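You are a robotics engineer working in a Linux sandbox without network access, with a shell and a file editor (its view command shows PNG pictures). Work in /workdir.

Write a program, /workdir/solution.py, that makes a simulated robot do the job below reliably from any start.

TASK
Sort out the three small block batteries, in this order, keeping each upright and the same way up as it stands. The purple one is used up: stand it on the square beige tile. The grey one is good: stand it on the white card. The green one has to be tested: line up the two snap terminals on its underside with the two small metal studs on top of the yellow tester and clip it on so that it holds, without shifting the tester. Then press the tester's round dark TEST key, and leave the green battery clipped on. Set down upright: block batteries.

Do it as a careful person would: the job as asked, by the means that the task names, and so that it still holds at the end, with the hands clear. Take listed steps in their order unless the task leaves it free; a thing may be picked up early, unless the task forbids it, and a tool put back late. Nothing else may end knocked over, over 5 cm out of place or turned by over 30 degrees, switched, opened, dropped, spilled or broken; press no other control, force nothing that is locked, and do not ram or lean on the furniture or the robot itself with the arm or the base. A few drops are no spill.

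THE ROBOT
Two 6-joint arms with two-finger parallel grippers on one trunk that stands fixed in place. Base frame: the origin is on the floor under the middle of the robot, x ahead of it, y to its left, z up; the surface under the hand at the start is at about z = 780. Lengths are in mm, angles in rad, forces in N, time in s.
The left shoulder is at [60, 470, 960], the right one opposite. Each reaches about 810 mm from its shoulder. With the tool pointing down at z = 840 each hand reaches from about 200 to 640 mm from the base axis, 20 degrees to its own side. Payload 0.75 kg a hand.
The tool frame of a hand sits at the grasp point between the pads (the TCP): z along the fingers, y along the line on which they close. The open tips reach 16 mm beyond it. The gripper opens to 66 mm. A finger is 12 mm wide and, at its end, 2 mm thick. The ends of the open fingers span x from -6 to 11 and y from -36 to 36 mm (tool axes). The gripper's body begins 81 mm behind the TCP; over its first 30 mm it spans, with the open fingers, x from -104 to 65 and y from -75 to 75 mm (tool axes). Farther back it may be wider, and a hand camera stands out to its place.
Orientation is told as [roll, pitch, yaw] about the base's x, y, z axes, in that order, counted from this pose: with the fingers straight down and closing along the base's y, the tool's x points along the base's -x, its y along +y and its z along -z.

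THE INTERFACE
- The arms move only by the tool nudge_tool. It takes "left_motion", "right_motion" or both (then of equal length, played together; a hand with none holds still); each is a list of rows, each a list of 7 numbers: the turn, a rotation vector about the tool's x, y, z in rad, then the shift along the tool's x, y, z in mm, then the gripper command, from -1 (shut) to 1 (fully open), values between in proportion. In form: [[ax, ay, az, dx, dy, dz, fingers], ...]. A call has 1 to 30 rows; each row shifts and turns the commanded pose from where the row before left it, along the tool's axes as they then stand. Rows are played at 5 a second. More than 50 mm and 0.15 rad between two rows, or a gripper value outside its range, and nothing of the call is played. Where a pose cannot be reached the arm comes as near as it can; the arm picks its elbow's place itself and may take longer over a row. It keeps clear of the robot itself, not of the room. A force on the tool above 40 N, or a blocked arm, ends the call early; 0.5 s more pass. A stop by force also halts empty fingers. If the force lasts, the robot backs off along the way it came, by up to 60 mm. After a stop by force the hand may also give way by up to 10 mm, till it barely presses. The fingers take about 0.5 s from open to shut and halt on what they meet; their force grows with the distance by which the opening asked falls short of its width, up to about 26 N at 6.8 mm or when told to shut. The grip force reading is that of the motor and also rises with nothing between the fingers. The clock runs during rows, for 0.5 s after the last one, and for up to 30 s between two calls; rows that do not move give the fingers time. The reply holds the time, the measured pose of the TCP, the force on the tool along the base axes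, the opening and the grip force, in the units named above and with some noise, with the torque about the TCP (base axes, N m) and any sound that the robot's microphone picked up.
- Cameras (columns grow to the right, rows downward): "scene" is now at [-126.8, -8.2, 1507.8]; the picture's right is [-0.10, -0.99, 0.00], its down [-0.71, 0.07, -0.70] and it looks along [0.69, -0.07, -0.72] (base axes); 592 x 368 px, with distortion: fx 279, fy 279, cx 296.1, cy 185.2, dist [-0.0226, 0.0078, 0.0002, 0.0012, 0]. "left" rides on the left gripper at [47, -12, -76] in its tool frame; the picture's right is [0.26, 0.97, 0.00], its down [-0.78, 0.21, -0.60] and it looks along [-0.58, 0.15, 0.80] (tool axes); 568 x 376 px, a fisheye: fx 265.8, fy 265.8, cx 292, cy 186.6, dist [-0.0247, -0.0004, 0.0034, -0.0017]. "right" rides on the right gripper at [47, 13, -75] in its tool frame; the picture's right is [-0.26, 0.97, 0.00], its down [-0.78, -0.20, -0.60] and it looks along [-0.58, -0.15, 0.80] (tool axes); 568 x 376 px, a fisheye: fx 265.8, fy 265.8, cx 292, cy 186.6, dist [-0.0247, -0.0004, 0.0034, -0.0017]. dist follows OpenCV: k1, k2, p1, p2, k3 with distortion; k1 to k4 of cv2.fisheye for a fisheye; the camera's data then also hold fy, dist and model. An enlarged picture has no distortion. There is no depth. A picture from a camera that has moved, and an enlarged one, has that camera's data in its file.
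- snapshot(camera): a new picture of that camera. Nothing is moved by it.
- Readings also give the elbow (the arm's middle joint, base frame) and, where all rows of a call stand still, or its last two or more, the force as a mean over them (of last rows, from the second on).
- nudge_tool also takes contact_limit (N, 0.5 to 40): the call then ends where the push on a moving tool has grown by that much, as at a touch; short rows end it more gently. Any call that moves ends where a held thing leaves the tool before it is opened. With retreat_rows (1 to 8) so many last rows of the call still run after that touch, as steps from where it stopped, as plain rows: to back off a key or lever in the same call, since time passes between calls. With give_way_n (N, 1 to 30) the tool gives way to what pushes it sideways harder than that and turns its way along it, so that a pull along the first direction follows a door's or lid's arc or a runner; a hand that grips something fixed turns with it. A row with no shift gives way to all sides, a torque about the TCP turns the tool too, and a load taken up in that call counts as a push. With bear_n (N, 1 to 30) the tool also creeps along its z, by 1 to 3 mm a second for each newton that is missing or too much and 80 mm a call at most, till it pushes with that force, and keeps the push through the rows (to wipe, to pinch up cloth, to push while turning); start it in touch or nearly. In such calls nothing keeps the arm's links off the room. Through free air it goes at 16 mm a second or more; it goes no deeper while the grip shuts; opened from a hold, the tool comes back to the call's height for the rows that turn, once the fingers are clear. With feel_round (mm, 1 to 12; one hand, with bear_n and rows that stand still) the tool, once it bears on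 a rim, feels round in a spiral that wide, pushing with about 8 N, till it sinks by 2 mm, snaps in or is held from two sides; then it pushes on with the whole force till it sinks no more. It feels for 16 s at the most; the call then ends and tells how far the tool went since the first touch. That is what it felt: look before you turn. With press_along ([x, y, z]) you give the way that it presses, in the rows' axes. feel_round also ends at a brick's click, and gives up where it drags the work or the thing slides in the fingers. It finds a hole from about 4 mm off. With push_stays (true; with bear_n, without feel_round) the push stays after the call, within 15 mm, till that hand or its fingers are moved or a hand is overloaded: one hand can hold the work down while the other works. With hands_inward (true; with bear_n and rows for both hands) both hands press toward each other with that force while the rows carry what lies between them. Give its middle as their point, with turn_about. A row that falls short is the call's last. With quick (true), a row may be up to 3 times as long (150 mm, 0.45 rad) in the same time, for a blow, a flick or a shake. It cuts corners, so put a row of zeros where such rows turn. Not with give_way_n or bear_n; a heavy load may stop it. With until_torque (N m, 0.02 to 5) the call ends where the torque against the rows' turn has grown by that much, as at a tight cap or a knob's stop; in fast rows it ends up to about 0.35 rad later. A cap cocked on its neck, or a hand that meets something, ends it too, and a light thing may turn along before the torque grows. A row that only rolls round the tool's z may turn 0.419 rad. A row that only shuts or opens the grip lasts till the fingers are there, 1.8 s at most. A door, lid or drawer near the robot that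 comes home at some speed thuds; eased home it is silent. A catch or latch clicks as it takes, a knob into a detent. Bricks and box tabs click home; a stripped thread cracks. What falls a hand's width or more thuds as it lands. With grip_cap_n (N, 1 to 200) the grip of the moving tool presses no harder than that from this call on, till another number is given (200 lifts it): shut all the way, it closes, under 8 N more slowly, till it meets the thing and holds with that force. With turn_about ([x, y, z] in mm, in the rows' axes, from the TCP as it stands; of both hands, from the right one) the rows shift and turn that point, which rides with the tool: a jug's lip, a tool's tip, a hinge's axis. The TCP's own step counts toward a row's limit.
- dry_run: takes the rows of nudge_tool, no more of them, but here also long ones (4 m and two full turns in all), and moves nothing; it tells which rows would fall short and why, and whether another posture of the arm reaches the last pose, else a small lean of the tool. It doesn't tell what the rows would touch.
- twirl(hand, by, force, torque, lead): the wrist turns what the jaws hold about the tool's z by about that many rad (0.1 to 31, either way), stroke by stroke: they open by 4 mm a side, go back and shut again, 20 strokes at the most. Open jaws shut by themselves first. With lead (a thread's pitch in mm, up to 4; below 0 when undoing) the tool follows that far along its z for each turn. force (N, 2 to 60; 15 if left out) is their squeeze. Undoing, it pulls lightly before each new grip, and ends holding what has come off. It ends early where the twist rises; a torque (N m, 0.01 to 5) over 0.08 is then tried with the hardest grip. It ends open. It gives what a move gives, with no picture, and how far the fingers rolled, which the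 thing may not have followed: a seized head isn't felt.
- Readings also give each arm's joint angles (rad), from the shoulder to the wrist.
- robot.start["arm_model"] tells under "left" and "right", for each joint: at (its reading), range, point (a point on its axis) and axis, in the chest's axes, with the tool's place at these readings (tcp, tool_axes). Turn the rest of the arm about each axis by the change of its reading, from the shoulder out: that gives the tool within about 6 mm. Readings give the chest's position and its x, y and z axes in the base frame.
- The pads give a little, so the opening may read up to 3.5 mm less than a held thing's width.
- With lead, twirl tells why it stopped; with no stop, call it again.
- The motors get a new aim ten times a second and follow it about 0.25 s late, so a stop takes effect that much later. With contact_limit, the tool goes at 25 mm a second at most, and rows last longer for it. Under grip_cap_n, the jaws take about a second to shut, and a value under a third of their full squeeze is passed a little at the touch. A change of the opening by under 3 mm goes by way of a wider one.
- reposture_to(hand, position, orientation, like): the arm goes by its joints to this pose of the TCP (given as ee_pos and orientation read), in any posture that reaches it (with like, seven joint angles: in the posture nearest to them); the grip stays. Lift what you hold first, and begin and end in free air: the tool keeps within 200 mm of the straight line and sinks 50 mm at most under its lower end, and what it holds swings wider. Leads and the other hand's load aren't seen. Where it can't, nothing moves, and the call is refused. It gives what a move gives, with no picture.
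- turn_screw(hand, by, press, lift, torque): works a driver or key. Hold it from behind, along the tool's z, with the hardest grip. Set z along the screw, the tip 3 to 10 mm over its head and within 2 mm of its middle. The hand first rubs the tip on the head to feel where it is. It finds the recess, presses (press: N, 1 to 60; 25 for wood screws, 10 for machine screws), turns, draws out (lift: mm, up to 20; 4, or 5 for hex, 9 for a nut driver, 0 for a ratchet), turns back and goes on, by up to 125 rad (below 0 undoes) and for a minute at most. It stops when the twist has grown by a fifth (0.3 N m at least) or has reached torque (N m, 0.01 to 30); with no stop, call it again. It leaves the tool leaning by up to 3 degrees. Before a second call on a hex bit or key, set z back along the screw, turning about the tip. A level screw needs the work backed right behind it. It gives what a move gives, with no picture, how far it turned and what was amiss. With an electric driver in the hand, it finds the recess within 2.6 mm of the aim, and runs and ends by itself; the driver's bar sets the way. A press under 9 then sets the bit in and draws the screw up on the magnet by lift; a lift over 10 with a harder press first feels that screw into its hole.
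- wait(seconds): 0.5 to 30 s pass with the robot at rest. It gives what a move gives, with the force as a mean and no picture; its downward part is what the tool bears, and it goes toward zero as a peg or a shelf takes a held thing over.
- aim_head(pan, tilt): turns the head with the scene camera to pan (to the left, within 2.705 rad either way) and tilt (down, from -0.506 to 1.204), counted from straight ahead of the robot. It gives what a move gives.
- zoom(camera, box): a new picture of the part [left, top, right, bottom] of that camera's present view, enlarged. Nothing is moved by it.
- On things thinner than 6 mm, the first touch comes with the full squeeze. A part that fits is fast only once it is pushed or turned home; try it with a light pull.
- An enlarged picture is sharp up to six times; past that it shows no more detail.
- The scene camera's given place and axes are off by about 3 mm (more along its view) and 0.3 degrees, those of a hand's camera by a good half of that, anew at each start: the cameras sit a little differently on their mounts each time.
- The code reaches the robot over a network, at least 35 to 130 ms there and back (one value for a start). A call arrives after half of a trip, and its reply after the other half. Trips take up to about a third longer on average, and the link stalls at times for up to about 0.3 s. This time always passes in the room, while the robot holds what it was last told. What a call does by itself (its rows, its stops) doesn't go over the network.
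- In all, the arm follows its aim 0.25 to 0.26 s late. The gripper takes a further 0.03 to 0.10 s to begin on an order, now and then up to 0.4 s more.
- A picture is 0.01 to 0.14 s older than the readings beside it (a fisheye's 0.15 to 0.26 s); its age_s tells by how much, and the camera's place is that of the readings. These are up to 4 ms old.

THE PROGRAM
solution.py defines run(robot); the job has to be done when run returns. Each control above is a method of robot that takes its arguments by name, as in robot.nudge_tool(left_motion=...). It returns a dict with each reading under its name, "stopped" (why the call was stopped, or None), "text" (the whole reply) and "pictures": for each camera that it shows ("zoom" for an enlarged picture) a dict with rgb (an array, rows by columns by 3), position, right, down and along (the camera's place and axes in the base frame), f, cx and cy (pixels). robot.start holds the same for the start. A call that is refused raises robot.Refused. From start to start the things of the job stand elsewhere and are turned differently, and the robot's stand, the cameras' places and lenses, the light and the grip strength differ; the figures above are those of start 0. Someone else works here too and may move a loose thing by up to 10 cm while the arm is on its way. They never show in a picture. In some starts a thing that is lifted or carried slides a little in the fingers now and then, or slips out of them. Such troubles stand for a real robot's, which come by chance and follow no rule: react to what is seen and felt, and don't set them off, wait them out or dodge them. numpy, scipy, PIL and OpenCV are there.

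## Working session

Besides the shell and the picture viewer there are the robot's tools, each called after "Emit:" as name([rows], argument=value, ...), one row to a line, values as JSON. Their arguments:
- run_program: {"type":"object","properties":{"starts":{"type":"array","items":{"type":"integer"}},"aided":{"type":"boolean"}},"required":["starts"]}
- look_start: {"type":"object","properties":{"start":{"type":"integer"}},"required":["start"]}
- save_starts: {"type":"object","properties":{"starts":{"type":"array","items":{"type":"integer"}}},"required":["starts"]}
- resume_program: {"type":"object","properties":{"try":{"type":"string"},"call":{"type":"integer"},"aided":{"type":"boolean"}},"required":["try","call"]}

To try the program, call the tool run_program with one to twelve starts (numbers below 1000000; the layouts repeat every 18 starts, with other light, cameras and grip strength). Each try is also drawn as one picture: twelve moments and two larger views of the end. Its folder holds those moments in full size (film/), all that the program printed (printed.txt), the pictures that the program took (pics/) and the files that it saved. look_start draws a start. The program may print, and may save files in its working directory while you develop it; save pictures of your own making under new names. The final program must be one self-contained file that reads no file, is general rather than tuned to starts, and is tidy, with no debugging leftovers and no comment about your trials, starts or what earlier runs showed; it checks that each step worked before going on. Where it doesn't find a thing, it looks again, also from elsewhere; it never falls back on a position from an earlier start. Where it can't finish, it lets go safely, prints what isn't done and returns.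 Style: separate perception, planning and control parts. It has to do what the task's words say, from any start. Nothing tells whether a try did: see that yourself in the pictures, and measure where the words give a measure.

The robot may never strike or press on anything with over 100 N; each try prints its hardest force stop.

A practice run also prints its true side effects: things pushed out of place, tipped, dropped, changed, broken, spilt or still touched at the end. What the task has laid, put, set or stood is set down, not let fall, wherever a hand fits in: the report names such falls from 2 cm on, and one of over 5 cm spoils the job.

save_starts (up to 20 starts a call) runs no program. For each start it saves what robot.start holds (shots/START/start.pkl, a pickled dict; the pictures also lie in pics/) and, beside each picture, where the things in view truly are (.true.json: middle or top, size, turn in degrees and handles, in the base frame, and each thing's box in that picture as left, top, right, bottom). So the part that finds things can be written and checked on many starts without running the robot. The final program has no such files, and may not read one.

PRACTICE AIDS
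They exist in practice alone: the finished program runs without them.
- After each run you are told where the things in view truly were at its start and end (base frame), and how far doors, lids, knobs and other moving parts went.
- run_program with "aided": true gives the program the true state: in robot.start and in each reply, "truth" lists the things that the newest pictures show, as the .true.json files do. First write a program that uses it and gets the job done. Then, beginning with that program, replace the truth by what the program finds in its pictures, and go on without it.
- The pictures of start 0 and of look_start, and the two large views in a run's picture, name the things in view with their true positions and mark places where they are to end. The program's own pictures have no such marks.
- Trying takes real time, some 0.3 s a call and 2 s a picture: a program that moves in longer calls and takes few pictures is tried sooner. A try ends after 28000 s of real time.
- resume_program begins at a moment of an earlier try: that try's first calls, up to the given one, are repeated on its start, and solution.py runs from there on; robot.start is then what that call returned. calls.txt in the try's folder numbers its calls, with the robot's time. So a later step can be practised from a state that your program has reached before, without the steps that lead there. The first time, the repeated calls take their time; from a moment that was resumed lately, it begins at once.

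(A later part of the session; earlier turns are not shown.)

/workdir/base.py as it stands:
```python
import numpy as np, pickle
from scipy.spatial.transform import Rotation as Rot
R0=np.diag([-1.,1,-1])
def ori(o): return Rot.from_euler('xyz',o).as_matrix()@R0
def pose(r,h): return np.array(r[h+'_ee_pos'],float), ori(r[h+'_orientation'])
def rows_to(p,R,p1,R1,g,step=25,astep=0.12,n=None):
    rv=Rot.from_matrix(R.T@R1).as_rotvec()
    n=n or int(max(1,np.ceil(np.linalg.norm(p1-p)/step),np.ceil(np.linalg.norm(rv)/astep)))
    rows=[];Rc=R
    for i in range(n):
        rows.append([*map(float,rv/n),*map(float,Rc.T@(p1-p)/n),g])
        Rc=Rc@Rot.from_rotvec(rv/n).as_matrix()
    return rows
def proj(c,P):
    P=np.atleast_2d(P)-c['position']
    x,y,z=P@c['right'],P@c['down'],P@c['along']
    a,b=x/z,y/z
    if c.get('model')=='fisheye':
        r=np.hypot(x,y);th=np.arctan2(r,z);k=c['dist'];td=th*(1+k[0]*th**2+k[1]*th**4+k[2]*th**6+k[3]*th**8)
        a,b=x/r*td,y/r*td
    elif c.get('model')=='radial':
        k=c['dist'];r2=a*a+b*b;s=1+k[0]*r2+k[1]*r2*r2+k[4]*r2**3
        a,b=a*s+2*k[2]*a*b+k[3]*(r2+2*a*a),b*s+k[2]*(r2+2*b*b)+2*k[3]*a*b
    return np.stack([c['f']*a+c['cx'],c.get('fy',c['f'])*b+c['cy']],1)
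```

View /workdir/pics/m.png

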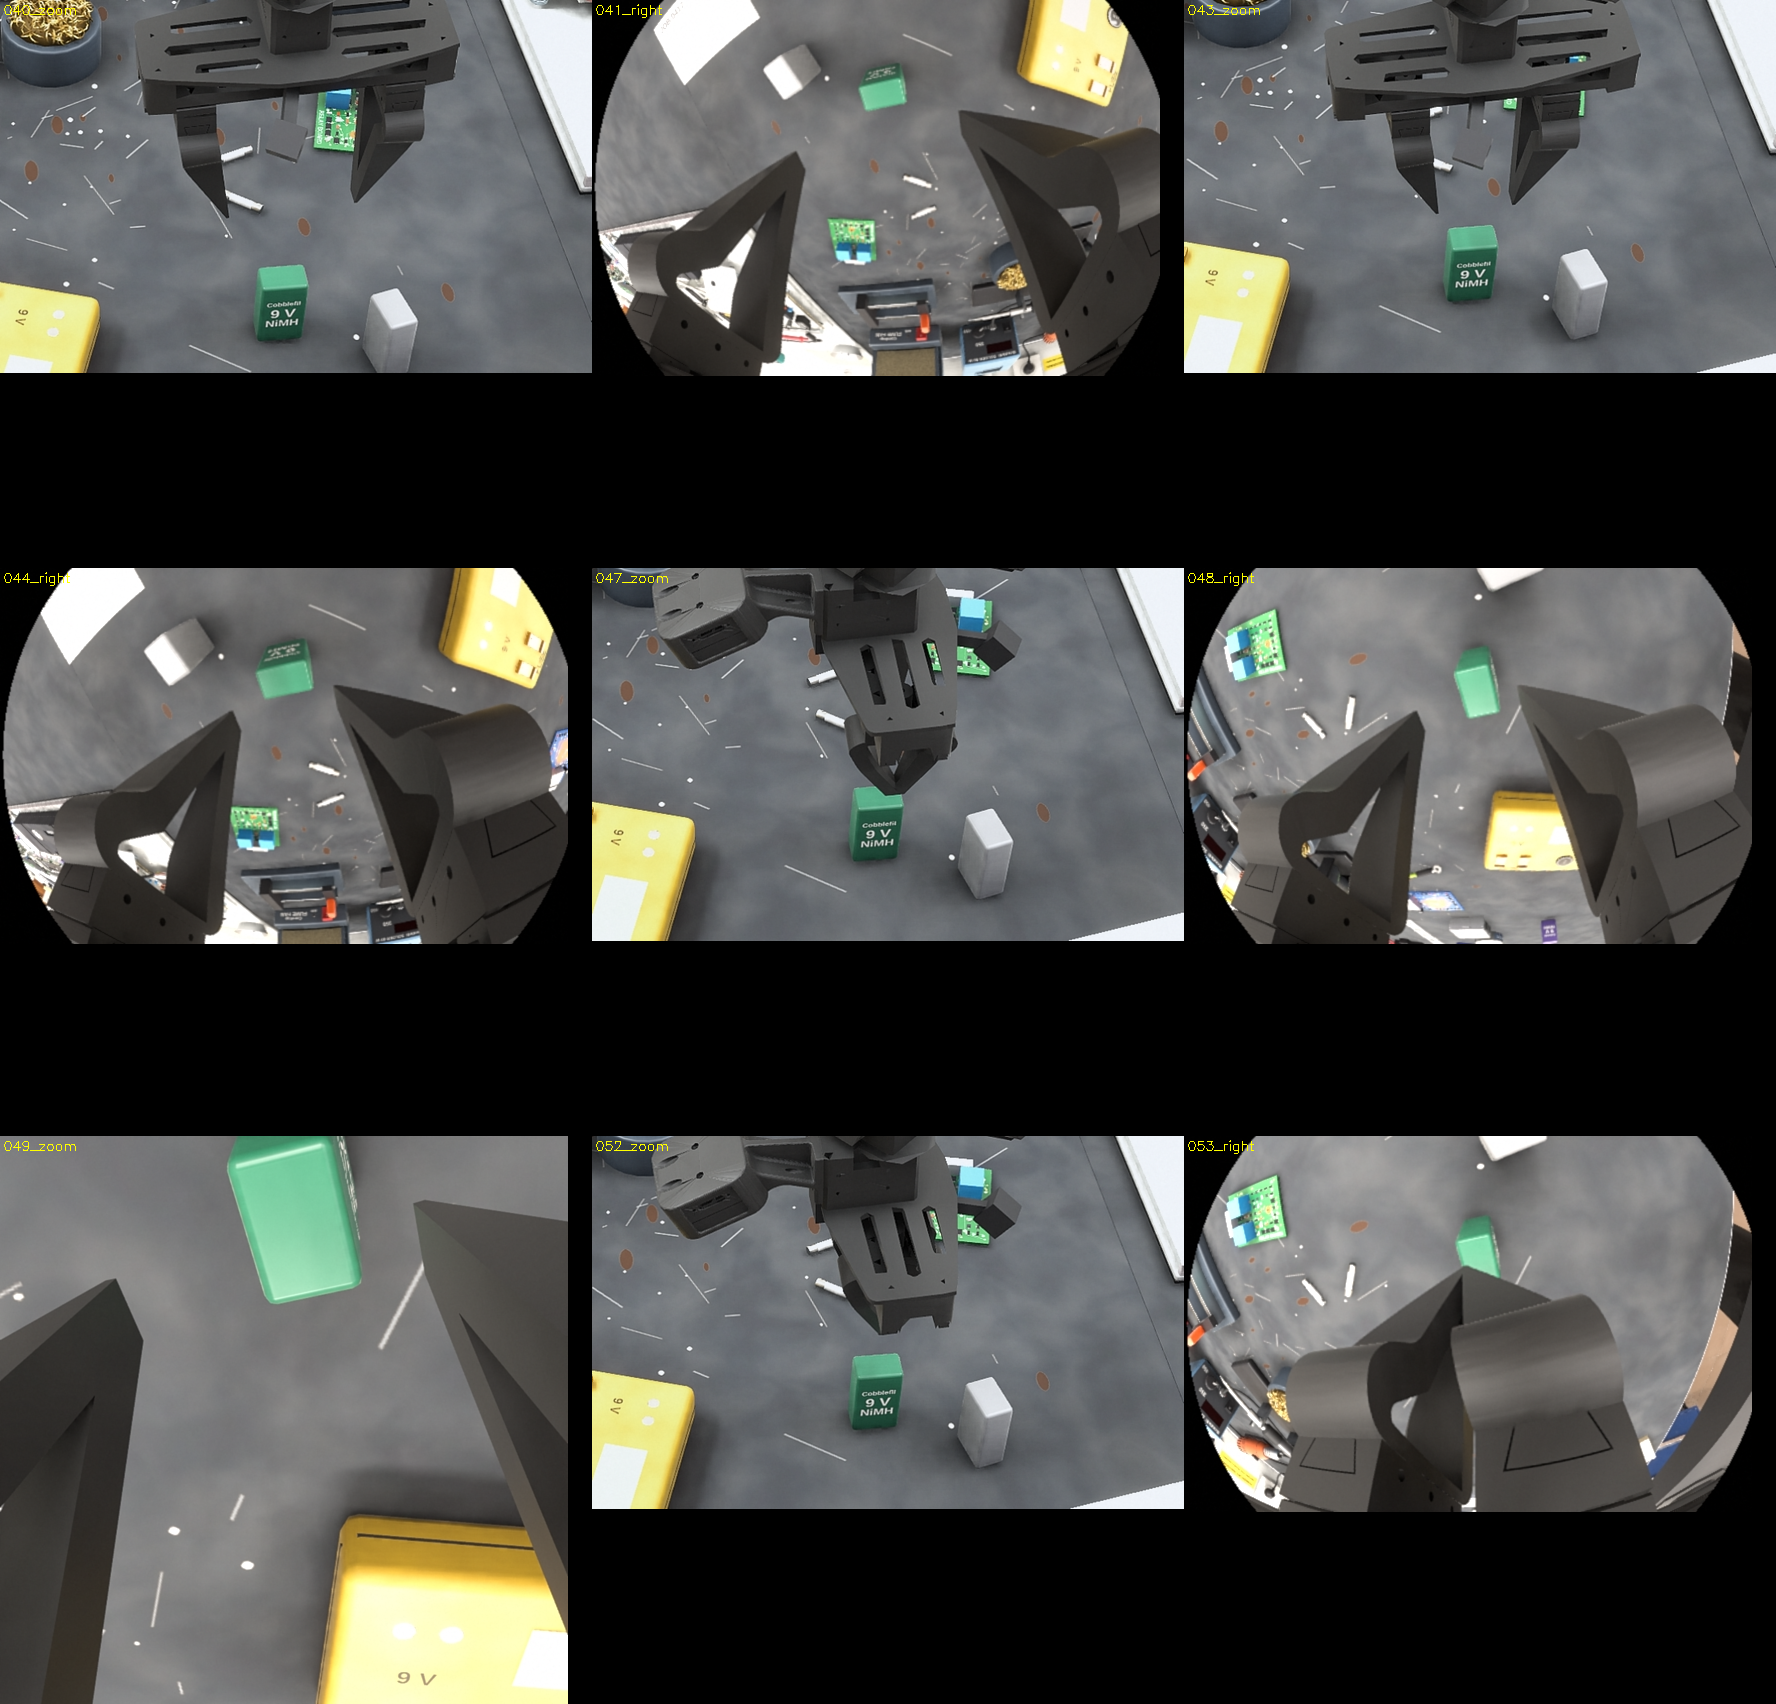

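```bash
cd /workdir; cat base.py > solution.py; cat >> solution.py <<'E'
def run(robot):
    s=robot.start; T={t['name']:t for t in s['truth']}
    h='right';log=[]
    st={'p':pose(s,h)[0],'R':pose(s,h)[1],'g':1}
    def rec(tag,r):
        log.append(dict(tag=tag,cp=st['p'].copy(),cR=st['R'].copy(),**{k:v for k,v in r.items() if k not in('pictures','text','truth')}))
    def go(p1,R1=None,g=None,tag='go',n=None):
        R1=st['R'] if R1 is None else R1
        if g is not None: st['g']=g
        r=robot.nudge_tool(right_motion=rows_to(st['p'],st['R'],p1,R1,st['g'],n=n))
        st['p']=np.array(p1,float);st['R']=R1;rec(tag,r);return r
    def wait(t):
        r=robot.wait(seconds=t);rec('wait',r);return r
    sc=s['pictures']['scene']
    def zs(P,w=50):
        u=proj(sc,P)[0]
        return robot.zoom(camera='scene',box=[u[0]-w,u[1]-w*.62,u[0]+w,u[1]+w*.62])
    c=np.array(T['fuse and battery tester']['centre'])
    lp,lR=pose(s,'left')
    robot.nudge_tool(left_motion=rows_to(lp,lR,np.array([300,330,1000.]),R0,1))
    zs(c,28)
    base=c+[20,-30,80]
    go(base+[0,0,60],R0);go(base)
    for _ in range(3): wait(0.5)
    wait(2);wait(5)
    rng=np.random.default_rng(0)
    for ax in range(3):
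        d=np.eye(3)[ax]
        for sg,n in((1,8),(-1,16),(1,8)):
            for i in range(n): go(st['p']+d*sg*(2 if ax<2 else 3),tag='ax%d'%ax)
            wait(1)
    for i in range(25):
        go(base+rng.uniform(-12,12,3),ori(rng.uniform(-.05,.05,3)),tag='rnd');wait(0.5)
    for yaw in (0,-1.2,1.2):
        for dz in (0,40):
            go(base+[0,0,dz],ori([0,0,yaw]));r=wait(1)
            r=robot.snapshot(camera='right');rec('snap',r if 'time_s' in r else log[-1] and {})
            robot.zoom(camera='right',box=[170,0,400,230])
    pickle.dump((log,s['arm_model']),open('log.pkl','wb'))
E
```

```text
(no output)
```

Emit:
run_program(starts=[0,2], aided=true)

```text
start 0: the program ran to its end; ended at 175 s after 188 calls; force stops 0; side effects: none; picture: runs/004_start0/film.png
truly, at the start (base frame, mm): purple block battery middle [443.0, 288.0, 803.0], turned -97.0 degrees; ceramic tile middle [310.0, 207.0, 784.0], turned 115.0 degrees; grey block battery middle [432.0, -216.0, 803.0], turned -76.0 degrees; job card middle [356.0, -297.0, 780.0], turned 100.0 degrees; fuse and battery tester middle [435.0, -1.0, 795.0], turned 72.0 degrees; test key middle [421.0, 27.0, 806.0], slid to -0.0 (shut 0.0, open 2.0); green block battery middle [460.0, -160.0, 803.0], turned 180.0 degrees; spare 2 A fuse middle [560.0, -155.0, 783.0], turned 144.0 degrees; sleeved earth link middle [601.0, 63.0, 783.0], turned -161.0 degrees; spare 5 A fuse middle [600.0, -155.0, 783.0], turned -160.0 degrees; spare heat sink middle [580.0, 260.0, 791.0], turned -90.0 degrees; relay board middle [630.0, -240.0, 788.0], turned 166.0 degrees; tuner board middle [620.0, 146.0, 786.0], turned 180.0 degrees; thermal paste tin middle [565.0, 345.0,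 789.0], turned 180.0 degrees; solder reel middle [694.0, 40.0, 813.0], turned 180.0 degrees; brass wool pot middle [710.0, -50.0, 800.0], turned 180.0 degrees
truly, at the end (base frame, mm): purple block battery middle [443.0, 288.0, 803.0], turned -97.0 degrees; ceramic tile middle [310.0, 207.0, 784.0], turned 115.0 degrees; grey block battery middle [432.0, -216.0, 803.0], turned -76.0 degrees; job card middle [356.0, -297.0, 780.0], turned 100.0 degrees; fuse and battery tester middle [435.0, -1.0, 795.0], turned 72.0 degrees; test key middle [421.0, 27.0, 806.0], slid to -0.0 (shut 0.0, open 2.0); green block battery middle [460.0, -160.0, 803.0], turned 180.0 degrees; spare 2 A fuse middle [560.0, -155.0, 783.0], turned 144.0 degrees; sleeved earth link middle [601.0, 63.0, 783.0], turned -161.0 degrees; spare 5 A fuse middle [600.0, -155.0, 783.0], turned -160.0 degrees; brass wool pot middle [710.0, -50.0, 800.0], turned 180.0 degrees; tuner board middle [620.0, 146.0, 786.0], turned 180.0 degrees; solder reel middle [694.0, 40.0, 813.0], turned 180.0 degrees; relay board middle [630.0, -240.0, 788.0], turned 166.0 degrees; thermal paste tin middle [565.0, 345.0, 789.0], turned 180.0 degrees; spare heat sink middle [580.0, 260.0, 791.0], turned -90.0 degrees
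truly, parts that move: test key slides from 0 (shut) to 2 (open) mm: -0 at the start, -0 to -0 on the way, -0 at the end; board holder jaw slides from 0 (shut) to 22 (open) mm: -0 at the start, -0 to -0 on the way, -0 at the end

start 2: the program ran to its end; ended at 177 s after 188 calls; force stops 0; side effects: none; picture: runs/004_start2/film.png
truly, at the start (base frame, mm): purple block battery middle [419.0, 186.0, 803.0], turned 140.0 degrees; ceramic tile middle [273.0, 297.0, 784.0], turned 77.0 degrees; grey block battery middle [316.0, -255.0, 803.0], turned -66.0 degrees; job card middle [271.0, -361.0, 780.0], turned 148.0 degrees; fuse and battery tester middle [322.0, 49.0, 795.0], turned 8.0 degrees; test key middle [341.0, 74.0, 806.0], slid to -0.0 (shut 0.0, open 2.0); green block battery middle [410.0, -160.0, 803.0], turned -180.0 degrees; spare 2 A fuse middle [510.0, -155.0, 783.0], turned 144.0 degrees; spare 5 A fuse middle [550.0, -155.0, 783.0], turned -160.0 degrees; relay board middle [580.0, -240.0, 788.0], turned 166.0 degrees; sleeved earth link middle [551.0, 63.0, 783.0], turned -161.0 degrees; spare heat sink middle [530.0, 260.0, 791.0], turned -90.0 degrees; tuner board middle [570.0, 146.0, 786.0], turned -180.0 degrees; thermal paste tin middle [515.0, 345.0, 789.0], turned -180.0 degrees; brass wool pot middle [660.0, -50.0, 800.0], turned -180.0 degrees; solder reel middle [644.0, 40.0, 813.0], turned -180.0 degrees
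truly, at the end (base frame, mm): purple block battery middle [419.0, 186.0, 803.0], turned 140.0 degrees; ceramic tile middle [273.0, 297.0, 784.0], turned 77.0 degrees; grey block battery middle [316.0, -255.0, 803.0], turned -66.0 degrees; job card middle [271.0, -361.0, 780.0], turned 148.0 degrees; fuse and battery tester middle [322.0, 49.0, 795.0], turned 8.0 degrees; test key middle [341.0, 74.0, 806.0], slid to -0.0 (shut 0.0, open 2.0); green block battery middle [410.0, -160.0, 803.0], turned -180.0 degrees; sleeved earth link middle [551.0, 63.0, 783.0], turned -161.0 degrees; spare 2 A fuse middle [510.0, -155.0, 783.0], turned 144.0 degrees; spare 5 A fuse middle [550.0, -155.0, 783.0], turned -160.0 degrees; tuner board middle [570.0, 146.0, 786.0], turned -180.0 degrees; thermal paste tin middle [515.0, 345.0, 789.0], turned -180.0 degrees; spare heat sink middle [530.0, 260.0, 791.0], turned -90.0 degrees; solder reel middle [644.0, 40.0, 813.0], turned -180.0 degrees; brass wool pot middle [660.0, -50.0, 800.0], turned -180.0 degrees; paste spreader middle [550.0, 430.0, 784.0], turned 156.0 degrees
truly, parts that move: test key slides from 0 (shut) to 2 (open) mm: -0 at the start, -0 to -0 on the way, -0 at the end
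```

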